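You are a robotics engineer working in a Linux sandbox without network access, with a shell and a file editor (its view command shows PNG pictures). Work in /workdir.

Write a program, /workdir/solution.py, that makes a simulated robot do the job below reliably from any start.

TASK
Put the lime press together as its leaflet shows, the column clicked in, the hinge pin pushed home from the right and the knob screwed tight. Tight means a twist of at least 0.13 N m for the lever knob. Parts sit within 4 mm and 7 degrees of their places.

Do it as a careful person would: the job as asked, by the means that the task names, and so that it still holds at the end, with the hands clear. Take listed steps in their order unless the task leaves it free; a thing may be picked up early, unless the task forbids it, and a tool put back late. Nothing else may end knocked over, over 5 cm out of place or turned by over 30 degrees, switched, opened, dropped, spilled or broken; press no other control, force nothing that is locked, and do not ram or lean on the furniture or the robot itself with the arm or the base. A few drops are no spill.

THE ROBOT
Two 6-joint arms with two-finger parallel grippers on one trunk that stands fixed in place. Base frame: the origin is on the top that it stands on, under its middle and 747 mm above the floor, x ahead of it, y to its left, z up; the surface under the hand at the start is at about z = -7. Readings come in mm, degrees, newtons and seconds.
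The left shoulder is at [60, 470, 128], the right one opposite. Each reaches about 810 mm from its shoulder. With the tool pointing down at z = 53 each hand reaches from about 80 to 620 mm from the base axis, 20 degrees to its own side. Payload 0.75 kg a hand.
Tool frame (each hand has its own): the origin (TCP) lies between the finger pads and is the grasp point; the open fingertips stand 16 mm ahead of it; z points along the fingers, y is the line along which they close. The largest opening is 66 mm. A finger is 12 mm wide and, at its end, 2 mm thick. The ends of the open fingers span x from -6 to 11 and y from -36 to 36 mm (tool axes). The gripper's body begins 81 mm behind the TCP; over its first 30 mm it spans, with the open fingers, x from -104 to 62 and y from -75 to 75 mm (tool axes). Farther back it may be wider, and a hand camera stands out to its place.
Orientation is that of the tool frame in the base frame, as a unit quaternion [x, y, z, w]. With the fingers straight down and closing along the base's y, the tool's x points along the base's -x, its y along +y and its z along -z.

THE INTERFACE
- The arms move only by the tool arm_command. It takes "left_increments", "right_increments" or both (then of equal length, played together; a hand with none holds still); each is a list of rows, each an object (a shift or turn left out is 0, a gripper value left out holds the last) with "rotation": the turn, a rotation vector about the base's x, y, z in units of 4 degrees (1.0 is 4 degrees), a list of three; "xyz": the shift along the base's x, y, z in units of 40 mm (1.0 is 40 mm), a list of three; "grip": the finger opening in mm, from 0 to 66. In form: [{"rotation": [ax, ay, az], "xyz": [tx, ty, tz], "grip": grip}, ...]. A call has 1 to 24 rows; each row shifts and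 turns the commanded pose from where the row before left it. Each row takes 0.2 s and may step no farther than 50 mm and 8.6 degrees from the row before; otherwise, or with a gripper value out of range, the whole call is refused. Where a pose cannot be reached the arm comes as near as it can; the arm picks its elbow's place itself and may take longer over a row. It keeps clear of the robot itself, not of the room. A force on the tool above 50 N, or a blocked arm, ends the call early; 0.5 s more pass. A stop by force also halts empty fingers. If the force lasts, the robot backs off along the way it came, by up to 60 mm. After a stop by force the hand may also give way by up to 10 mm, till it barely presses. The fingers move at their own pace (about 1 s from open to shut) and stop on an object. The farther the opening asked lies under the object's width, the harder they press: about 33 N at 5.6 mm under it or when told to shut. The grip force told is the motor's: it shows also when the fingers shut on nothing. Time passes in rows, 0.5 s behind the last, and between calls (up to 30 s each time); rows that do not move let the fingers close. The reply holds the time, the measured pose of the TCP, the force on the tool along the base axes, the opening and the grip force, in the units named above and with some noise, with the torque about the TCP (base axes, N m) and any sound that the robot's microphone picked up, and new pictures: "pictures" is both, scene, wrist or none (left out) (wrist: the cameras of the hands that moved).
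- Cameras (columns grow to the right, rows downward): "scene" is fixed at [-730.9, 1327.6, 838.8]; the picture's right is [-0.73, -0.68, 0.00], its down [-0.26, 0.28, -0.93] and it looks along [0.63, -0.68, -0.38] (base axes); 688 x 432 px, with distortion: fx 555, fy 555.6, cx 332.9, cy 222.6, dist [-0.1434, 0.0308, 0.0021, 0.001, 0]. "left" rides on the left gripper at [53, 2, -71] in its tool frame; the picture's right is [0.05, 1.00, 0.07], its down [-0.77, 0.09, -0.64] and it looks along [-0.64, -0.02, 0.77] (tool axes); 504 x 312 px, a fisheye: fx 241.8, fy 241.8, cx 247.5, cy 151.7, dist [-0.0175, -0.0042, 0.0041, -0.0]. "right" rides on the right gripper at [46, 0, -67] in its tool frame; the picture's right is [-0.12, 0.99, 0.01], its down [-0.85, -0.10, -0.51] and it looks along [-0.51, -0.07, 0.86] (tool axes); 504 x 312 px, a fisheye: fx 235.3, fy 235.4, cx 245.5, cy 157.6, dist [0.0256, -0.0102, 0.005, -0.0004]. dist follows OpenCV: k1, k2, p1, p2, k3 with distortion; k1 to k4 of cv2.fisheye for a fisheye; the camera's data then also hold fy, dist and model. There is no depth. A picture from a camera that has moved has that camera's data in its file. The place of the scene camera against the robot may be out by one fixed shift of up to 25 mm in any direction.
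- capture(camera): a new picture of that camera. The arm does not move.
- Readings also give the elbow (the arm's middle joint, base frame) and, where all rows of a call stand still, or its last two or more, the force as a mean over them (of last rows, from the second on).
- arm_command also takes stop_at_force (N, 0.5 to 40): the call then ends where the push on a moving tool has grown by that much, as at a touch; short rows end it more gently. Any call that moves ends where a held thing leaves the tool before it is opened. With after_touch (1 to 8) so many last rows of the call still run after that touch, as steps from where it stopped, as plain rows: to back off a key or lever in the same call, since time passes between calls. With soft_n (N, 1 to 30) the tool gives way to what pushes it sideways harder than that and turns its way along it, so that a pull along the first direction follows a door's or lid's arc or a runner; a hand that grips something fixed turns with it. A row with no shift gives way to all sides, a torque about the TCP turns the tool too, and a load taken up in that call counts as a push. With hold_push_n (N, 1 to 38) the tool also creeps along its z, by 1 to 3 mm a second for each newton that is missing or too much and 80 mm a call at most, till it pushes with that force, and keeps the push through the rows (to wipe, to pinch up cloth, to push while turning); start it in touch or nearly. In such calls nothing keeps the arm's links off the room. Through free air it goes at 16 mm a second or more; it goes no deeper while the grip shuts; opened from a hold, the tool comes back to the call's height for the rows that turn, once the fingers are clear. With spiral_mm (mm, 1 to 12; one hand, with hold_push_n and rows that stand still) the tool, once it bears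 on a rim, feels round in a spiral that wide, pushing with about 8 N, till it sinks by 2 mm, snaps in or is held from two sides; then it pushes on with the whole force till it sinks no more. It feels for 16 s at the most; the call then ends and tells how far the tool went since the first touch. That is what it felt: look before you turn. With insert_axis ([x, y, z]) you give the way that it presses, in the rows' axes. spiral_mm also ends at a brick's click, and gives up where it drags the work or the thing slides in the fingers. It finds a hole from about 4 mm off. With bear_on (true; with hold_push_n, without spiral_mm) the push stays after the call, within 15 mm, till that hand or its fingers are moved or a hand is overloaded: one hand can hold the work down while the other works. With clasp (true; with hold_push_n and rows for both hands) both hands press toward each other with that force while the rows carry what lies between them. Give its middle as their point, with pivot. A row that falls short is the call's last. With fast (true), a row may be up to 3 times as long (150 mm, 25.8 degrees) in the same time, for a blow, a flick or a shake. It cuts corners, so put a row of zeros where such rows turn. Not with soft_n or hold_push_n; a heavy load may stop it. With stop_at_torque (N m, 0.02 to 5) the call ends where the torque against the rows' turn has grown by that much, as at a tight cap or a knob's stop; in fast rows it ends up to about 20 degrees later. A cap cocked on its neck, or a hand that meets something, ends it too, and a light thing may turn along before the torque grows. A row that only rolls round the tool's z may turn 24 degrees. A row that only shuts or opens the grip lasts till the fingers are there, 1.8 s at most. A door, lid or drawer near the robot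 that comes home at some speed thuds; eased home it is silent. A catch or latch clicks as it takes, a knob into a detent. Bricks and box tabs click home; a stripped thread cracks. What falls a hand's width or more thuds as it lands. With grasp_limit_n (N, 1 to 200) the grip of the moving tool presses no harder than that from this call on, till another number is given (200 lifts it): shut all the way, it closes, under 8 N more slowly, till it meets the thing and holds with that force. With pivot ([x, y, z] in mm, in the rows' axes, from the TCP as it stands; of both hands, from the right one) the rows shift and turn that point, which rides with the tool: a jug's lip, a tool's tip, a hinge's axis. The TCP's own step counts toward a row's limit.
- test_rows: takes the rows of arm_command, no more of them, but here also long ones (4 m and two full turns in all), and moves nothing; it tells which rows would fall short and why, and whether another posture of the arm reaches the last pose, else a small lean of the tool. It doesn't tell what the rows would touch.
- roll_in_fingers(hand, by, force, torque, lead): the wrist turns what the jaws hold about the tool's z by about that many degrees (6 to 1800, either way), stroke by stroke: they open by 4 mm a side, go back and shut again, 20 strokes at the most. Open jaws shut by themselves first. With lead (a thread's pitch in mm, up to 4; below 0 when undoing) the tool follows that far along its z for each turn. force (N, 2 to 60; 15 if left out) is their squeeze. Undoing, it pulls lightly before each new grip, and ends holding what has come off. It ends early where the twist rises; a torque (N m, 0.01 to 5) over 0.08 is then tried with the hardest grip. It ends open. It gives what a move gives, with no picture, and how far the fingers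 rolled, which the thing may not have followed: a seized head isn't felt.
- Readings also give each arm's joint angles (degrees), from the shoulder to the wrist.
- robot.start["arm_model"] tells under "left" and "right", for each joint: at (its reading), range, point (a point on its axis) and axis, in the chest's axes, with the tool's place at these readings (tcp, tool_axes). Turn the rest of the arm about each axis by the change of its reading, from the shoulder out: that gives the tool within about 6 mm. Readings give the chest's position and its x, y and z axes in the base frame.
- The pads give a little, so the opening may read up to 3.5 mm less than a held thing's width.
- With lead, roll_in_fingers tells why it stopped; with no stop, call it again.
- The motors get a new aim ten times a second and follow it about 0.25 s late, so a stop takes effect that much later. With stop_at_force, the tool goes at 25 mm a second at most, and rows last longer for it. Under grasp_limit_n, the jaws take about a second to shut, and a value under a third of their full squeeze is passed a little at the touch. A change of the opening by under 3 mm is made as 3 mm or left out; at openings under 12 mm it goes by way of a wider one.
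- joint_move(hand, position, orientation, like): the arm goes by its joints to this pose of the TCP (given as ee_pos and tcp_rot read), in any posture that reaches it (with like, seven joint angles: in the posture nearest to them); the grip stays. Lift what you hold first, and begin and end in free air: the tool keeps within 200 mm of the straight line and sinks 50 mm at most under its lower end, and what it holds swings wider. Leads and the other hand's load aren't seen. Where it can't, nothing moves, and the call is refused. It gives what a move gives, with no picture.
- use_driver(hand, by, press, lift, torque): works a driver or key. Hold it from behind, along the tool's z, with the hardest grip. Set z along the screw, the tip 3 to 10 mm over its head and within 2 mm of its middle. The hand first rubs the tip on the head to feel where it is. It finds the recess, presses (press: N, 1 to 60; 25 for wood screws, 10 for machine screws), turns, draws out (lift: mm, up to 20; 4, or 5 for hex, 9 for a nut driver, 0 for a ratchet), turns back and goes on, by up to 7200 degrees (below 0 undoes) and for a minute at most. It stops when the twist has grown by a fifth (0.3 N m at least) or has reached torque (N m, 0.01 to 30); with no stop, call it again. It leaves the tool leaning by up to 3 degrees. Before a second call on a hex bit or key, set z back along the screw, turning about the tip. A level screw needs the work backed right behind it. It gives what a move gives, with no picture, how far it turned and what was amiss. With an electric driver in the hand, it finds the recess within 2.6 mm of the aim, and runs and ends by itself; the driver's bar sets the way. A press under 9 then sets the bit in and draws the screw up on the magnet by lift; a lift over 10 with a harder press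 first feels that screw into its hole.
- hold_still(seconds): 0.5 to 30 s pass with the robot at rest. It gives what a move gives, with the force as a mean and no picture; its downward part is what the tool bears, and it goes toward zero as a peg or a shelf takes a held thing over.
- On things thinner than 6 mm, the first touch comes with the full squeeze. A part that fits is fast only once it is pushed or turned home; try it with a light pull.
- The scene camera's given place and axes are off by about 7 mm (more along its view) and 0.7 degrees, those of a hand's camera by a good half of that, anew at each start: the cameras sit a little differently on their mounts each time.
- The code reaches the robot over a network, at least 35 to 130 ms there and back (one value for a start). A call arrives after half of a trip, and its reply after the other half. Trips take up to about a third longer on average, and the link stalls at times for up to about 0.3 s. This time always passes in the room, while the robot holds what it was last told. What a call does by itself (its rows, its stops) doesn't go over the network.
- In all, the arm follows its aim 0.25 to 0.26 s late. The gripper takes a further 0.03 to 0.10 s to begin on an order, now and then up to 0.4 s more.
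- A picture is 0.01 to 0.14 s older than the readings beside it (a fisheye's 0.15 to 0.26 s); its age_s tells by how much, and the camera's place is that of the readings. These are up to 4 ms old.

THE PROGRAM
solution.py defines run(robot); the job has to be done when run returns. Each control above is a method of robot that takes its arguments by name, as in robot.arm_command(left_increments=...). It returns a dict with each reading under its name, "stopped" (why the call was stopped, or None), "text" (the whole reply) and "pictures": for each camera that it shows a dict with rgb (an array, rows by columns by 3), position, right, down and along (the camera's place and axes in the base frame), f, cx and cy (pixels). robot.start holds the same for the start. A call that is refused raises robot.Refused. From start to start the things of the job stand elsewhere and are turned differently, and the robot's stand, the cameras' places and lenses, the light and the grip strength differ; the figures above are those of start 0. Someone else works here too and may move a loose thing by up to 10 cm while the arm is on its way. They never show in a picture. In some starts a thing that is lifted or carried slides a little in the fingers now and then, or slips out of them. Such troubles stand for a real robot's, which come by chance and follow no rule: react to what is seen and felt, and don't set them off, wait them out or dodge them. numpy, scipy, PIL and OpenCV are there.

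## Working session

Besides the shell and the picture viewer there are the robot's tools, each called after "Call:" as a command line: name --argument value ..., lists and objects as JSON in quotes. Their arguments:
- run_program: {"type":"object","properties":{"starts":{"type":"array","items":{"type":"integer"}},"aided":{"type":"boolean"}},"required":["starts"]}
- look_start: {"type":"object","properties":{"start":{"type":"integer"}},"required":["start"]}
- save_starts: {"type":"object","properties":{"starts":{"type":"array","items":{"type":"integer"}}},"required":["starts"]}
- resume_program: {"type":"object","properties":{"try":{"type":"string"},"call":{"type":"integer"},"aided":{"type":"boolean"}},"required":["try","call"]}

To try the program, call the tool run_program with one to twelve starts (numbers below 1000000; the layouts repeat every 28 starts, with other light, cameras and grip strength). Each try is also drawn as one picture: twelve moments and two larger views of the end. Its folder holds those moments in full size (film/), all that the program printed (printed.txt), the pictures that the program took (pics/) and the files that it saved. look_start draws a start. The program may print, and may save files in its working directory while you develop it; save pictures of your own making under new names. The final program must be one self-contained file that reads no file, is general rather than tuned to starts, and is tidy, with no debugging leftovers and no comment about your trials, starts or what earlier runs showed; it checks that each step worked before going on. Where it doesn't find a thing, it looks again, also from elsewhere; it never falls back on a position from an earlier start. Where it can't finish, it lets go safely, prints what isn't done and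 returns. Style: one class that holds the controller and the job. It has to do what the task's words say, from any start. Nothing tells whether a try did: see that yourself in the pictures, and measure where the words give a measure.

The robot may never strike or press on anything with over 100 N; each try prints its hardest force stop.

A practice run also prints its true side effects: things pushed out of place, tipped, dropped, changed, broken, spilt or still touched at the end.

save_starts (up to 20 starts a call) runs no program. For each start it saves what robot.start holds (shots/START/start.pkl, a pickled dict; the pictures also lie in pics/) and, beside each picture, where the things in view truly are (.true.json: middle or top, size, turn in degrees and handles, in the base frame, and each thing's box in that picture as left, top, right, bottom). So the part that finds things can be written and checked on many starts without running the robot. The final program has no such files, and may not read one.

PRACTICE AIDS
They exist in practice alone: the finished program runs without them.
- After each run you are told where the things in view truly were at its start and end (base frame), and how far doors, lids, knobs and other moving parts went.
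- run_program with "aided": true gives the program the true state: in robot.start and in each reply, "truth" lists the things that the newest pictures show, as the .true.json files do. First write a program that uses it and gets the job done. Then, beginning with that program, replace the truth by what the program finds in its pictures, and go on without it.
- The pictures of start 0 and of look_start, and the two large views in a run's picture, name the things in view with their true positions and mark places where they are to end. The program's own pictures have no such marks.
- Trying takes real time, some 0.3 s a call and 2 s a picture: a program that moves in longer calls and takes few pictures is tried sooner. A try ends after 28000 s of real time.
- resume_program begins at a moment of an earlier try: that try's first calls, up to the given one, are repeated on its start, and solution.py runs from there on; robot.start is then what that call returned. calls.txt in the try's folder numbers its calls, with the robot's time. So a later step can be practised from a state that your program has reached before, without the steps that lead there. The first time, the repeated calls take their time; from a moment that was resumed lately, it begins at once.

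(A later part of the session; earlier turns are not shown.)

```bash
cd /workdir && cat src/p_handling.py
```

```text
    # ------------------------------------------------------------ measuring from close by

    def hands(self):
        return [body_of(hand_shape(round(self.opening(hand))), self.tool(hand)) for hand in HANDS]

    def measure(self, views, spreads, blurs):
        """Fits the named things to the views, as the first view's hand sees them, and returns the fitted copies.

        The name "press" stands for all that has been put together so far.
        """
        bodies, named = [], list(spreads)
        for name, spread in spreads.items():
            known = self.things["base" if name == "press" else name]
            shape, pose, about = known.shape, known.pose, None
            if name == "press":
                shape, named = press_shape(tuple(self.done), self.scale), named + self.done
            elif known.hand:
                about, pinch = self.tool(known.hand) @ shift(*PAD), known.pinch.tool @ shift(*PAD)
                pose = about @ from_six(to_six(inverse(about) @ pose @ pinch) * (1, 0, 1, 0, 1, 0)) @ inverse(pinch)
            bodies.append(body_of(shape, pose, np.array(spread), about, known.hand))
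        others = [body for name, body in self.things.items() if name not in named]
        self.fitted = fit(views, bodies, others + self.hands(), blurs, views[0].hand)
        return bodies

    def adopt(self, name, pose):
        if name == "press":
            for part in self.done:
                self.things[part].pose = pose @ self.in_press(part)
        else:
            body = self.things[name]
            body.pose = pose
            if body.hand:
                body.grip = inverse(self.tool(body.hand)) @ pose

    def refit(self, views, spreads, blurs=(6, 3, 1.5)):
        found = self.measure(views, spreads, blurs)
        for name, body in zip(spreads, found):
            self.adopt(name, body.pose)
        return found[0]

    def watch_post(self, hand, point, sight, reserved=(), distances=(40, 70, 110, 160)):
        """A posture in which the hand sees the point along about this heading, clear of the reserved clouds."""
        other, options = OTHER[hand], []
        cloud = np.concatenate([self.obstacles(hand), *(points.T for points in reserved)], axis=1)
        screens = [body for body in (self.hands()[HANDS.index(other)], self.load(other)) if body]
        screens = np.concatenate([apply(body.pose, body.shape.faces) for body in screens])
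        for way, tilt, distance in itertools.product(range(0, 360, 15), (0, 15, 30, 45), distances):
            focus = TIP + distance * turn("y", -20)[:3, 2]
            q = joints_for(hand, shift(*point) @ turn("z", way) @ turn("y", -tilt) @ DOWN @ shift(*-focus), 8)
            cost = strain(q) + 8 * np.sin(np.radians(way - sight)) ** 2 + distance / 40 + abs(tilt - 35) / 15
            options.append((cost, way, q))
        for cost, way, q in sorted(options, key=lambda option: option[0]):
            if cost < np.inf and arm_room(hand, q, OPEN, cloud, self.table) > 28:
                if not hidden(screens, (forward(hand, q) @ self.mount[hand])[:3, 3], point[None] - 20 * UP)[0]:
                    return Record(hand=hand, posture=q, sight=way)
        return Record(hand=hand, posture=PARKED[hand], sight=sight)

    def view_from(self, post):
        self.travel(post.hand, post.posture)
        return self.look(post.hand)

    def confirm(self, views, name, spread, guesses=(), least=CLEAR):
        """Fits a thing to the views, if need be from other guesses too.  Returns whether it is plainly there."""
        before = self.things["base" if name == "press" else name].pose
        best = self.refit(views, {name: spread})
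        bar = best.support + 0.06
        for guess in (before, *guesses):
            if best.support < PLAINLY:
                self.adopt(name, guess)
                other = self.refit(views, {name: spread}, (12, 6, 3, 1.5))
                if other.support > bar:
                    best, bar = other, other.support
        self.adopt(name, best.pose if best.support > least else before)
        return best.support > least

    def find_in_hand(self, name, views=None):
        """Measures how the held part lies in the fingers, in which it may have slid or swung."""
        body = self.things[name]
        views, pad = views or [self.look(body.hand)], self.tool(body.hand) @ shift(*PAD)
        slips = [shift(z=7), *(turn("y", angle) for angle in (12, -12, 26, -26))]
        return self.confirm(views, name, IN_HAND, [pad @ slip @ inverse(pad) @ body.pose for slip in slips])

    def find_again(self, name):
        """Looks for a part round its last place and then all over the table, and makes sure of it from close by."""
        body = self.things[name]
        last, middle = body.pose, at_height(flat(apply(body.pose, body.shape.core)), self.table)
        for swing in (None, 4, -6):
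            if swing is None:
                area = flat(middle) + 250 * np.array([-1 - 1j, 1 + 1j])
                views = [self.view_from(self.watch_post(hand, middle, sight, distances=(170, 230)))
                         for hand in HANDS for sight in (30, 90, 150)]
            else:
                area, views = WORK_AREA, self.survey(swing)
            found = [*self.sightings(name, views, area), *self.sightings(name, views, area, tipped=True)]
            for other in sorted(found, key=lambda other: -other.merit - 0.1 * (other.pose[2, 2] > 0.9))[:3]:
                if other.support > SURE and self.stands_at(name, other.pose):
                    return
            body.pose = last
        raise RuntimeError(f"the {name} is nowhere to be seen")

    def stands_at(self, name, pose):
        body = self.things[name]
        body.pose, middle = pose, apply(pose, body.shape.middle)
        hand = min(HANDS, key=lambda arm: norm(middle - SHOULDER[arm]))
        self.travel(OTHER[hand], PARKED[OTHER[hand]])
        post = self.watch_post(hand, middle, heading(middle - SHOULDER[hand]), distances=(70, 110, 160))
        views = [self.view_from(post), self.view_from(self.watch_post(hand, middle, post.sight + 90))]
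        return self.confirm(views, name, AT_REST, least=(CLEAR + PLAINLY) / 2)

    # ------------------------------------------------------------ taking and leaving

    def grasp(self, name, way):
        """Looks at a part from just above it, goes down and shuts the fingers on it."""
        hand, body = way.hand, self.things[name]
        body.pose = way.start
        self.failed_grips.append(body.pose @ way.grip.tool)
        self.travel(OTHER[hand], PARKED[OTHER[hand]])
        self.travel(hand, joints_for(hand, body.pose @ way.grip.tool @ shift(z=-BACK_OFF)), OPEN)
        if not self.confirm([self.look(hand)], name, AT_REST):
            raise RuntimeError(f"the {name} isn't where it was")
        tool = body.pose @ way.grip.tool
        self.set_grip(hand, way.grip.opening)
        if self.advance(hand, tool, tool[:3, 2], step=16, patience=10) < 4:
            self.note_lead(hand)
            self.set_grip(hand, 0, grasp_limit_n=200)
        if not -4 < self.opening(hand) - way.grip.width < 2.5:
            self.let_go(hand)
            raise RuntimeError(f"the fingers have missed the {name}")
        body.hand, body.pinch, self.failed_grips = hand, way.grip, []
        self.adopt(name, body.pose)

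    def take(self, name, way):
        self.grasp(name, way)
        start = self.tool(way.hand)
        if not self.threaded(name):
            self.glide(way.hand, shift(z=LIFT + 15 * (name == "column")) @ start)
        if not self.find_in_hand(name):
            self.advance(way.hand, start, -UP, step=10)
            self.let_go(way.hand)
            raise RuntimeError(f"the {name} hasn't come along")

    def open_fingers(self, hand):
        self.relax(hand)
        if self.load(hand):
            self.load(hand).hand = None
        self.set_grip(hand, self.opening(hand) + 8)

    def let_go(self, hand):
        self.open_fingers(hand)
        self.glide(hand, self.tool(hand) @ shift(z=-BACK_OFF))
        self.set_grip(hand, OPEN)

    def put_down(self, name, goal):
        """Stands the held part on the table."""
        body = self.things[name]
        hand, tool = body.hand, goal @ inverse(body.grip)
        self.travel(hand, joints_for(hand, shift(z=LIFT) @ tool))
        self.find_in_hand(name)
        tool = goal @ inverse(body.grip)
        self.advance(hand, shift(z=4) @ tool, -UP, body.pose[:3, 3], 18)
        self.advance(hand, shift(z=-7) @ tool, -UP, body.pose[:3, 3], 2, 4)
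        self.let_go(hand)
        if not self.confirm([self.look(hand)], name, AT_REST, [goal]):
            raise RuntimeError(f"the {name} hasn't stayed where it was put")

    def slide_base(self, path):
        """Slides the base, which is too heavy to lift, along the path, with a new grip wherever that is needed."""
        cloud, body = self.obstacles(without=["base"]), self.things["base"]

        def stretch(way):
            postures = (joints_for(way.hand, pose @ way.grip.tool @ shift(z=back), 5)
                        for pose in path for back in (0, -BACK_OFF))
            return len(list(itertools.takewhile(
                lambda q: strain(q) < 4 and arm_room(way.hand, q, OPEN, cloud, self.table) > 16, postures))) // 2

        for _ in range(6):
            options = [(stretch(way), way) for way in self.ways("base", body.pose, cloud)[:24]]
            count, way = max(options, key=lambda option: option[0], default=(0, None))
            if count < 2 or norm(step_between(body.pose, path[-1]) * (1, 1, 0, 0, 0, 2)) < 11:
                return
            self.grasp("base", way)
            stations = np.array([step_between(body.pose, pose) for pose in path[:count]]) * (1, 1, 0, 0, 0, 1)
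            stations[:, 5], start = np.unwrap(stations[:, 5], period=360), body.pose
            stations = np.repeat(stations, [2] * (count - 1) + [4], axis=0)
            for station in ndimage.uniform_filter1d(stations, 4, axis=0, mode="nearest"):
                self.drag(way.hand, stepped(start, station) @ inverse(body.grip))
            self.let_go(way.hand)
            body.pose = self.on_table(body.pose)
            self.confirm([self.look(way.hand)], "press", ON_TABLE)
            path = [body.pose, *path[min(count, len(path) - 1):]]

    def drag(self, hand, goal):
        """Pulls up to the goal in short steps, so that what sticks doesn't jump far when it comes loose."""
        way = step_between(self.tool(hand), goal) * (1, 1, 0, 0, 0, 1.7)
        for _ in range(14):
            here = self.tool(hand)
            miss = step_between(here, goal) * (1, 1, 0.5, 0.3, 0.3, 1)
            size = max(norm(miss[:3]), 1.3 * norm(miss[3:]))
            if size < 5 or miss @ unit(way) < 2:
                return
            if self.nudge(hand, stepped(here, miss * min(0.9, 6 / size))):
                break
        raise RuntimeError("the base doesn't slide")

    # ------------------------------------------------------------ fitting parts together

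    def way_in(self, name):
        return self.seat(name)[:3, 0] if name == "pin" else -self.seat(name)[:3, 2]

    def depth(self, name):
        return self.scale * GUIDES[name][1]

    def nose(self, name, pose=None):
        return apply(self.things[name].pose if pose is None else pose, self.scale * np.array(NOSES.get(name, (0, 0, 0))))

    def tool_for(self, name, out):
        """The tool's pose that holds a part this far out of its seat."""
        body = self.things[name]
        return shift(*-out * self.way_in(name)) @ self.seat(name) @ body.spin @ inverse(body.grip)

    def feed(self, name, out, step, patience, aside=(0, 0, 0), **options):
        """Feeds the held part toward its seat till it is that far out of it.  Returns how far short it ended."""
        return self.advance(self.things[name].hand, shift(*aside) @ self.tool_for(name, out), self.way_in(name),
                            self.nose(name), step, patience, **options)

    def off_seat(self, name):
        """How far a part is out of its seat along the way in, how far beside that line, and by what angle."""
        pose, seat, way = self.things[name].pose, self.seat(name), self.way_in(name)
        miss = self.nose(name, seat) - self.nose(name)
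        angle = min(norm(to_six(inverse(seat @ spin) @ pose)[3:]) for spin in symmetries(name, self.scale, 3))
        return miss @ way, norm(np.cross(miss, way)), angle

    def threaded(self, name):
        """Whether a part is so far in or on its guide that it stays there."""
        if name not in GUIDES:
            return False
        out, aside, angle = self.off_seat(name)
        return -6 < out < 0.7 * self.depth(name) and aside < 5 and angle < 12

    def sweep(self, name):
        """Points on the arm and its load on their way to the seat."""
        body = self.things[name]
        tools = [self.tool_for(name, out) for out in (self.depth(name), SHORT.get(name, 0))]
        postures = [joints_for(body.hand, tool) for tool in (*tools, tools[1] @ shift(z=-BACK_OFF))]
        return ([arm_cloud(body.hand, q) for q in postures if q is not None]
                + [apply(tool @ body.grip, body.shape.cloud) for tool in tools])

    def line_up(self, name):
        """Holds a part just before its guide, and measures the two against each other from three sides."""
        hand, depth = self.things[name].hand, self.depth(name)
        self.travel(hand, joints_for(hand, self.tool_for(name, depth + 22)))
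        self.find_in_hand(name)
        mouth = self.nose(name, self.seat(name)) - depth * self.way_in(name)
        post = self.watch_post(OTHER[hand], mouth, heading(self.things["base"].pose[:2, 0]), self.sweep(name)[:1])
        if not self.confirm([self.view_from(post), self.look(hand)][::-1], "press", ON_TABLE):
            raise RuntimeError("the press isn't where it was")
        self.glide(hand, self.tool_for(name, depth + 16))
        self.feed(name, depth + 10, 4, 10)
        views = [self.look(hand), self.view_from(post),
                 self.view_from(self.watch_post(OTHER[hand], mouth, post.sight + 90, self.sweep(name)))]
        self.compare(name, views)
        self.note_lead(hand)

    def compare(self, name, views=None):
        """Measures a held part against its guide."""
        hand = self.things[name].hand
        views = views or [self.look(hand), self.look(OTHER[hand])]
        if not self.find_in_hand(name, views):
            raise RuntimeError(f"the {name} doesn't show in the fingers")
        self.refit(views, {name: IN_HAND, "press": ON_TABLE}, (6, 3, 2))
        self.refit(views, {name: IN_HAND, GUIDES[name][0]: IN_PLAY}, (2, 1, 0.7))

    def enter(self, name):
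        """Feeds the held part past the ledges of its guide.  Where it catches, it feels round or tries anew."""
        hand, way, along = self.things[name].hand, self.way_in(name), self.things["base"].pose[:3, 0]
        guide, axes = self.things[GUIDES[name][0]], np.array([along, np.cross(way, along)])
        ledge, *close = LEDGES[name]
        past = self.depth(name) - self.scale * ledge - 2
        for attempt, peck in enumerate(PECKS):
            self.feed(name, past - 2.5, 1.5, 3.5, peck @ axes)
            if self.off_seat(name)[0] > past and attempt and name != "knob":
                self.feel_round(hand, way)
                self.compare(name)
            if self.off_seat(name)[0] <= past:
                felt = axes @ step_between(self.tool_for(name, 0), self.tool(hand))[:3] * close
                guide.pose = shift(*felt @ axes) @ guide.pose
                return
            self.withdraw(name, self.off_seat(name)[0] + 5, 2.5)
            self.compare(name)
        raise RuntimeError(f"the {name} catches on the {GUIDES[name][0]}")

    def withdraw(self, name, out, step):
        hand = self.things[name].hand
        self.relax(hand)
        self.advance(hand, self.tool_for(name, out), -self.way_in(name), step=step, patience=14, steer=0.2)

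    def lower(self, name):
        """Takes the held part down its guide till it bears on its seat.  Where it jams, it is eased back first."""
        steer = 0.2 if self.depth(name) > 27 else 1.0
        for step in (6, 3, 3, 2):
            self.feed(name, 14, step, 9, steer=steer)
            self.feed(name, -4, 2, 4, steer=steer)
            out = self.off_seat(name)[0]
            if out < 2.5 + SHORT.get(name, 0):
                return
            self.withdraw(name, out + 3, 2)
            self.compare(name)
        if not self.threaded(name):
            raise RuntimeError(f"the {name} jams on the {GUIDES[name][0]}")

    def inspect(self, name, hand):
        """Makes sure that a part that the hand has left sits in its seat."""
        views, left = [self.look(hand), self.look(OTHER[hand])], self.things[name].pose
        self.confirm(views, "press", ON_TABLE)
        self.adopt(name, self.seat(name))
        if not self.confirm(views, name, IN_SEAT, [left, shift(z=7) @ self.seat(name)]):
            raise RuntimeError(f"the {name} doesn't show in its place")
        if not self.seated(name):
            raise RuntimeError(f"the {name} is off its seat")

    def seated(self, name):
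        out, aside, angle = self.off_seat(name)
        return np.hypot(out, aside) < 3.5 and angle < 5

    # ------------------------------------------------------------ the column, the pin and the knob

    def click_column(self):
        """Presses the column straight down, harder and harder, till it snaps in."""
        hand = self.things["column"].hand
        start = self.tool(hand)
        for _ in range(20):
            here = self.tool(hand)
            if self.clicked or self.reply[hand + "_force"][2] > 44:
                break
            upright = stepped(here, step_between(here, start) * (0.5, 0.5, 0, 0.6, 0.6, 0.6))
            if self.nudge(hand, upright, press=self.pressing(hand, -2.5 * UP, self.nose("column"))):
                break
        self.wait(1)
        if not self.clicked:
            raise RuntimeError("the column doesn't click in")

    def start_pin(self):
        """Brings the pin's tip into the lever's hole, under the eyes of both cameras."""
        hand, depth = self.things["pin"].hand, self.depth("pin")
        for _ in range(5):
            for out, step in ((depth + 3, 2), (depth - 4.5, 1.5)):
                self.feed("pin", out, step, 6)
                self.refit([self.look(hand), self.look(OTHER[hand])], {"pin": IN_HAND, "lever": AT_REST}, (4, 2, 1))
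            out, aside, _ = self.off_seat("pin")
            if out < depth - 1.8 and aside < 2.5:
                return
            self.withdraw("pin", depth + 7, 2.5)
        raise RuntimeError("the pin doesn't find its hole")

    def back_lever(self, hand):
        """Sets the shut fingers against the lever across from the pin."""
        lever, way, options = self.things["lever"].pose, self.way_in("pin"), []
        cloud = np.concatenate([self.obstacles(hand, ["lever", "column", "pin"]), self.sweep("pin")[1].T], axis=1)
        spot = lever @ shift(0, -self.scale * CHEEK_Y, self.scale * HINGE_Z)
        for side, tilt, roll in itertools.product(range(15, 166, 25), (30, 45, 60, 72), range(0, 360, 45)):
            slant = turn("z", side) @ turn("y", -tilt) @ DOWN @ turn("z", roll)
            tool = spot @ slant @ shift(*-TIP)
            q = joints_for(hand, tool, 8)
            if slant[1, 2] > 0.45 and strain(q) < 12:
                squeeze = max(22 - arm_room(hand, q, 0, cloud, self.table), 0) / 6
                options.append((strain(q) + squeeze ** 2 - 3 * slant[1, 2] - slant[2, 0], tool))
        if not options:
            raise RuntimeError("no hand can back the press")
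        tool = min(options, key=lambda option: option[0])[1]
        self.set_grip(hand, 0)
        self.travel(hand, joints_for(hand, shift(*18 * way) @ tool))
        self.advance(hand, shift(*2 * way) @ tool, -way, step=4, patience=10)
        self.note_lead(hand)

    def drive_pin(self):
        """Pushes the pin well into the hinge.  The press would slide, so the other hand pushes back as hard."""
        hand, way = self.things["pin"].hand, self.way_in("pin")
        other = OTHER[hand]
        self.back_lever(other)

        def places():
            return np.array([self.tool(arm)[:3, 3] @ way for arm in (hand, other)])

        def harder(arm, force):
            return [self.aim[arm] + self.pressing(arm, force * way, apply(self.tool(arm), PAD))]

        start, went = places(), np.zeros(2)
        for _ in range(24):
            stopped = self.command(hand, harder(hand, 1.3 - 0.1 * went[1]), others=harder(other, -1.3 - 0.1 * went[1]))
            went = places() - start
            if stopped or went[0] - went[1] > 15:
                break
        ease = {arm: list(np.linspace(self.aim[arm], read_joints(self.reply, arm) + self.lead[arm], 9)) for arm in HANDS}
        self.command(hand, ease[hand], others=ease[other])
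        self.glide(other, shift(*25 * way) @ self.tool(other))
        self.refit([self.look(hand), self.look(other)], {"pin": IN_HAND, "lever": AT_REST})
        self.travel(other, PARKED[other])
        if not self.threaded("pin"):
            raise RuntimeError("the pin doesn't go in")

    def pinch_pin(self):
        """Squeezes the pin home between two fingertips, which stay above the hole that it comes out of."""
        lever, head, rise = self.things["lever"], self.scale * PIN_HEAD, self.scale * 4.8
        home = head + 2 * self.scale * CHEEK_Y
        slants = [turn("z", side) @ turn("y", tilt) @ DOWN @ shift(*-TIP) for tilt in (0, 15, -15) for side in (0, 180)]
        for _ in range(4):
            spot = shift(0, head / 2 + self.off_seat("pin")[0] / 3, self.scale * HINGE_Z + rise)
            tools = [lever.pose @ spot @ slant for slant in slants]
            cloud = self.obstacles(without=["pin"])
            (_, index), hand = min(((easiest(hand, tools, UP, OPEN, cloud, self.table), hand) for hand in HANDS),
                                   key=lambda option: option[0][0])
            if index is None:
                break
            self.travel(OTHER[hand], PARKED[OTHER[hand]])
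            self.travel(hand, joints_for(hand, tools[index] @ shift(z=-25)), OPEN)
            self.refit([self.look(hand)], {"lever": AT_REST, "pin": AT_REST})
            tool = lever.pose @ spot @ slants[index]
            self.advance(hand, tool, tool[:3, 2], step=5)
            self.set_grip(hand, 0, grasp_limit_n=200)
            self.wait(3)
            excess = self.opening(hand) - home
            self.let_go(hand)
            if abs(excess) < 1.5:
                self.adopt("pin", self.seat("pin"))
                return hand
            rise += 1.5 * np.sign(excess)
        raise RuntimeError("the pin isn't home")

    def roll(self, hand, angle, pace):
        """Rolls the wrist to this angle, and returns the twist that the fingers then give."""
        aim = self.aim[hand]
        self.command(hand, list(np.linspace(aim, np.r_[aim[:5], angle], int(2 + abs(angle - aim[5]) / pace))[1:]))
        return -self.tool(hand)[:3, 2] @ self.reply[hand + "_torque"]

    def stroke(self, hand, angles, squeeze, enough):
        """Takes the knob anew and turns it through the wrist's angles.  Returns the twists, up to one that is enough."""
        knob, twists = self.things["knob"], []
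        self.set_grip(hand, knob.pinch.width + 16)
        self.roll(hand, angles[0], 23)
        for _ in range(2):
            self.refit([self.look(hand)], {"knob": (3, 3, 1.5, 0.1, 0.1, 0.1)})
            here = self.tool(hand)
            goal = knob.pose @ turn("z", heading(-here[:3, 0] @ knob.pose[:3, :3])) @ knob.pinch.tool
            if norm(step_between(here, goal)[:3]) < 2:
                break
            self.nudge(hand, goal)
        self.set_grip(hand, 0, grasp_limit_n=squeeze)
        self.nudge(hand, shift(z=-1) @ self.tool(hand))
        for angle in angles[1:]:
            twists.append(self.roll(hand, angle, 11))
            if twists[-1] > enough:
                break
        self.roll(hand, self.aim[hand][5] - max(twists[-1], 0) / JOINT_STIFFNESS[5], 11)
        return twists

    def screw_knob(self, hand):
        """Runs the knob down with a grip so light that it slips before the press turns, and tightens it."""
        self.travel(OTHER[hand], PARKED[OTHER[hand]])
        self.set_grip(hand, 0, grasp_limit_n=10)
        self.roll(hand, 165, 11)
        self.open_fingers(hand)
        self.adopt("knob", shift(z=self.off_seat("knob")[0]) @ self.seat("knob"))
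        for _ in range(14):
            if self.stroke(hand, np.linspace(-165, 165, 7), 10, 0.1)[-1] > 0.1:
                twists = self.stroke(hand, np.arange(0, 25, 2), 18, 3 * TIGHT)
                if max(twists) > 3 * TIGHT or sorted(twists)[-3] > 1.5 * TIGHT:
                    return
        raise RuntimeError("the knob doesn't get tight")
```

```bash
cd /workdir && cat src/q_job.py src/o_planning.py
```

```text
    # ------------------------------------------------------------ the job

    def shift_part(self, name, move):
        if not move:
            raise RuntimeError(f"no hand can move the {name}")
        self.take(name, move)
        self.put_down(name, move.goal)

    def fetch(self, name):
        """Takes a part with a grip that suits its seat, if need be after standing it elsewhere."""
        base = self.things["base"].pose
        limit = self.fitting_cost(name, base, None) + DETOUR[name] + 1
        for _ in range(3):
            cloud = self.obstacles(without=[name])
            move = self.best_move(name, self.ways(name, self.things[name].pose, cloud), self.seat(name), cloud, True)
            aside = None if move and (move.cost < limit or self.threaded(name)) else self.move_aside(name, base)
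            if move and not (aside and aside.cost + aside.onward + DETOUR[name] < move.cost):
                self.take(name, move)
                self.things[name].spin = move.spin
                return move
            self.shift_part(name, aside)
        raise RuntimeError(f"no grip brings the {name} to its seat")

    def explore(self):
        """Finds all the parts, with another survey from other places while one is missing."""
        for swing in (0, 6, -6):
            views = self.survey(swing)
            self.calibrate_on(views)
            self.find_surroundings(views)
            self.find_small_parts(views, [name for name in SEATS if name not in self.things])
            missing = [name for name in ("base", "rack", *SEATS) if name not in self.things]
            if not missing:
                return
        raise RuntimeError("can't find the " + ", the ".join(missing))

    def persist(self, name, step, *arguments):
        """Does a step with a part.  After a mishap it takes stock and tries again."""
        for attempt in range(ATTEMPTS):
            try:
                if attempt:
                    self.take_stock(name)
                return step(*arguments)
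            except RuntimeError as trouble:
                if attempt == ATTEMPTS - 1:
                    raise
                print(f"Trying again, as {trouble}.")

    def take_stock(self, name):
        """Gets the hands clear, and finds out where the press and this part are."""
        if self.things[name].hand:
            self.set_down(name)
        for hand in HANDS:
            self.travel(hand, raised(hand, self.joints(hand), 60))
            self.travel(hand, PARKED[hand], OPEN)
        middle = apply(self.things["base"].pose, press_shape(tuple(self.done), self.scale).middle)
        views = [self.view_from(self.watch_post(hand, middle, sight, distances=(120, 170, 230)))
                 for hand, sight in zip(HANDS, (135, 45))]
        if not self.confirm(views, "press", ON_TABLE):
            self.find_again("base")
            self.adopt("press", self.things["base"].pose)
        if name != "base":
            body, way = self.things[name], self.way_in(name)
            before = body.pose
            guesses = [shift(*-out * way) @ self.seat(name) for out in np.arange(0, self.depth(name), 10)]
            if not self.confirm(views, name, (3, 3, 3, 3, 3, 3), guesses) or self.off_seat(name)[1] > 10:
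                body.pose = before
                self.find_again(name)

    def set_down(self, name):
        """Lets a held part go where it stays by itself; else draws it off the press and stands it on the table."""
        if name == "base" or self.threaded(name):
            self.let_go(self.things[name].hand)
            return
        if self.off_seat(name)[1] < 15:
            self.withdraw(name, self.depth(name) + 22, 6)
        other = OTHER[self.things[name].hand]
        self.travel(other, PARKED[other])
        move = self.move_aside(name, self.things["base"].pose)
        if not move:
            raise RuntimeError(f"there is no place for the {name}")
        self.put_down(name, move.goal)

    def place_base(self):
        """Slides the base to where both arms can work on it, after clearing its way."""
        site = self.site_for_press()
        if self.on_brink("pin"):
            site.blocking = ["pin", *(name for name in site.blocking if name != "pin")]
        for name in site.blocking:
            self.persist(name, self.clear_away, name, site.path)
        self.slide_base(site.path)

    def on_brink(self, name):
        """Whether a part lies at the rack's edge, where the least jolt may set it rolling."""
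        body = self.things[name]
        place = flat(apply(body.pose, [body.shape.core]))
        return under(self.things["rack"], place, 8)[0] and not under(self.things["rack"], place, -8)[0]

    def clear_away(self, name, path):
        self.shift_part(name, self.move_aside(name, path[-1], path))

    def fit_part(self, name):
        body = self.things[name]
        if not (name == "pin" and self.threaded(name)):
            self.fetch(name)
        hand = body.hand
        if not self.threaded(name):
            self.line_up(name)
            if name in LEDGES:
                self.enter(name)
        if name == "pin":
            if hand:
                self.start_pin()
                self.drive_pin()
                self.let_go(hand)
            self.pinch_pin()
        elif name == "knob":
            self.feed(name, 0, 1.5, 3.5)
            self.screw_knob(hand)
            self.let_go(hand)
        else:
            self.lower(name)
            if name == "column":
                self.click_column()
            self.let_go(hand)
            if name != "column":
                self.inspect(name, hand)
        self.done.append(name)
        self.adopt("press", self.things["base"].pose)

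    def build(self):
        try:
            self.explore()
            self.persist("base", self.place_base)
            for name in SEATS:
                self.persist(name, self.fit_part, name)
            print("The lime press is put together.")
        except (RuntimeError, self.robot.Refused) as trouble:
            print(f"Giving up, as {trouble}.  Not fitted:", ", ".join(name for name in SEATS if name not in self.done))
        self.clear_hands()

    def clear_hands(self):
        for hand in HANDS:
            try:
                for name in [name for name, body in self.things.items() if body.hand == hand]:
                    self.set_down(name)
                self.travel(hand, PARKED[hand])
            except (RuntimeError, self.robot.Refused) as trouble:
                print(f"The {hand} hand isn't clear, as {trouble}.")


def run(robot):
    PressBuilder(robot).build()
    # ------------------------------------------------------------ planning

    def in_press(self, name):
        return in_press(name, self.scale)

    def seat(self, name):
        """Where a part belongs, going by the part that guides it."""
        guide = GUIDES[name][0]
        return self.things[guide].pose @ inverse(self.in_press(guide)) @ self.in_press(name)

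    def reach(self, hand, name, pose, grip, cloud, seated=False, limit=np.inf):
        """The cost of taking or leaving a part at a pose with a grip, and the part's turn that suits this best."""
        way = -pose[:3, 0] if seated and name == "pin" else UP
        if seated and name == "pin" and way[1] * np.sign(SHOULDER[hand][1]) < -0.15:
            return np.inf, None  # The arm that backs the press would have to cross this one.
        short = SHORT.get(name, 0) * seated
        lift = self.scale * GUIDES[name][1] + 22 - short if seated else LIFT + 15 * (name == "column")
        poses = [pose @ spin for spin in symmetries(name, self.scale)]
        for failed in () if seated else self.failed_grips:
            poses = [pose for pose in poses if np.abs((pose @ grip.tool - failed) / (0.3, 0.3, 0.3, 25)).max() > 1]
        cost, index = easiest(hand, [shift(*short * way) @ pose @ grip.tool for pose in poses], lift * way,
                              min(grip.width + 6, OPEN) if seated else grip.opening, cloud, self.table, limit)
        return cost, None if index is None else poses[index]

    def ways(self, name, pose, cloud, seated=False):
        """The hands and grips that can take a part from a pose or leave it there, the easiest first."""
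        ways = []
        for hand, grip in itertools.product(HANDS, grips_for(name, self.scale)):
            if not seated or grip.cost < SHIFT_ONLY:
                cost, turned = self.reach(hand, name, pose, grip, cloud, seated)
                if turned is not None:
                    ways.append(Record(hand=hand, grip=grip, start=turned, cost=cost + grip.cost))
        return sorted(ways, key=lambda way: way.cost)

    def best_move(self, name, ways, goal, cloud, seated=False, limit=np.inf):
        """The best of the ways to take a part that also bring it to the goal, or None."""
        best = None
        for way in ways:
            if way.cost < limit and (not seated or way.grip.cost < SHIFT_ONLY):
                cost, turned = self.reach(way.hand, name, goal, way.grip, cloud, seated, limit - way.cost)
                if turned is not None:
                    limit = way.cost + cost
                    best = Record(**{**vars(way), "cost": limit, "spin": inverse(goal) @ turned, "goal": turned})
        return best

    def press_before(self, name, base):
        """Points on the press, as far as it is built before this part, and on what stays round it."""
        earlier = ["base", *SEATS][:list(SEATS).index(name) + 1]
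        clouds = [apply(base @ self.in_press(other), self.shape(other).cloud).T for other in earlier]
        return np.concatenate([self.obstacles(without=["base", *SEATS]), *clouds], axis=1)

    def site_for_press(self):
        """A path for the base to where both arms can work on the press, and the parts that lie in its way."""
        loose = [name for name in SEATS if name != "column"]
        fixed = self.obstacles(without=["base", *loose]).T
        clouds = [apply(self.things[name].pose, self.shape(name).cloud) for name in loose]
        routes = slides(self.things["base"], [fixed[fixed[:, 2] < self.table + 100], *clouds])
        ways = {name: self.ways(name, self.things[name].pose, self.after(name)) for name in SEATS}
        effort = routes.steps / 6 + 2 * (routes.steps > 0) + 999 * (routes.met & 1)
        effort += sum(DETOUR[name] * (routes.met >> bit & 1) for bit, name in enumerate(loose, 1))
        effort += (np.maximum(210 - np.abs(routes.origins), 0) / 30) ** 2
        stretch = 0
        for hand, ahead, easy in (("left", BOWL_X, 560), ("left", 0, 540), ("right", 0, 490), ("right", STUD_X, 430)):
            reach = np.abs(routes.origins + ahead * routes.turns - flat(SHOULDER[hand]))
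            stretch += (np.maximum(reach - easy, 0) / 40) ** 2
        sites = []
        for node in np.argsort(effort + stretch)[:4000]:
            if len(sites) < 36 and effort[node] < 99 and all(
                    np.hypot(abs(routes.origins[node] - routes.origins[site.node]) / 55,
                             abs(routes.turns[node] - routes.turns[site.node]) / 0.33) > 1 for site in sites):
                site = Record(node=node, path=[], cost=effort[node],
                              blocking=[name for bit, name in enumerate(loose, 1) if routes.met[node] >> bit & 1])
                while node >= 0:
                    site.path.insert(0, shift(*at_height(routes.origins[node], self.table))
                                     @ turn("z", np.angle(routes.turns[node], deg=True)))
                    node = routes.before[node]
                self.rate_site(site, ways, min((other.cost for other in sites), default=np.inf))
                sites.append(site)
        return min(sites, key=lambda site: site.cost)

    def after(self, name):
        """Points on what still lies about when it is this part's turn."""
        return self.obstacles(without=["base", *SEATS][:list(SEATS).index(name) + 2])

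    def rate_site(self, site, ways, limit):
        """Adds the cost of fitting the parts at a site, and notes those that the press would hem in."""
        base = site.path[-1]
        for name in SEATS:
            if site.cost < limit:
                site.cost += self.fitting_cost(name, base, None if name in site.blocking else ways[name])
        for name in SEATS:
            if site.cost < limit and ways[name] and name not in site.blocking:
                cloud = np.concatenate([self.after(name), *(self.press_before(name, base @ turn("z", off))
                                                            for off in (-5, 5))], axis=1)
                cramped = self.ways(name, self.things[name].pose, cloud)
                if not cramped or cramped[0].cost > ways[name][0].cost + DETOUR[name]:
                    site.blocking.append(name)
                    site.cost += DETOUR[name]

    def fitting_cost(self, name, base, ways):
        """How hard it is to fit a part to a press at this pose: in one of these ways, or else by a detour."""
        seat, cloud = base @ self.in_press(name), self.press_before(name, base)
        any_way = [Record(hand=hand, grip=grip, cost=grip.cost) for grip in grips_for(name, self.scale) for hand in HANDS]
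        best = self.best_move(name, any_way, seat, cloud, True)
        if not best or ways is None:
            return best.cost if best else 100
        direct = self.best_move(name, ways, seat, cloud, True, best.cost + DETOUR[name])
        return direct.cost if direct else best.cost + DETOUR[name]

    def move_aside(self, name, base, path=()):
        """The best move that stands a part off the path, where it can be taken for a press at this pose."""
        cloud = np.concatenate([self.obstacles(without=[name]),
                                *(apply(pose, self.shape("base").cloud[::3]).T for pose in path[::-3])], axis=1)
        body = self.things[name]
        if body.hand:
            taking = [Record(hand=body.hand, grip=Record(**{**vars(body.pinch), "tool": inverse(body.grip)}), cost=0)]
        else:
            taking = self.ways(name, body.pose, self.obstacles(without=[name]))
        seating = self.ways(name, base @ self.in_press(name), self.press_before(name, base), True)
        taking, seating = ([way for hand in HANDS for way in [way for way in ways if way.hand == hand][:6]]
                           for ways in (taking, seating))
        here, best, limit = flat(self.things[name].pose[:3, 3]), None, np.inf
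        for place in sorted(lattice(120 - 480j, 560 + 330j, 30).ravel(), key=lambda place: abs(place - here)):
            for yaw in range(0, 360, 360 if name in ROUND else 30) if taking and seating else ():
                toll = abs(place - here) / 200
                if toll + min(way.cost for way in taking) + min(way.cost for way in seating) > limit - 0.5:
                    break
                goal = shift(*at_height(place, self.table)) @ turn("z", yaw) @ resting_poses(name, self.scale)[0]
                room = part_room(self.shape(name), goal, cloud)
                toll += (FAR - room) / 12
                onward = room > 18 and self.best_move(name, seating, goal, cloud, limit=limit - toll)
                move = onward and self.best_move(name, taking, goal, cloud, limit=limit - toll - onward.cost)
                if move:
                    best, limit = move, toll + onward.cost + move.cost
                    best.onward = onward.cost
        return best
```

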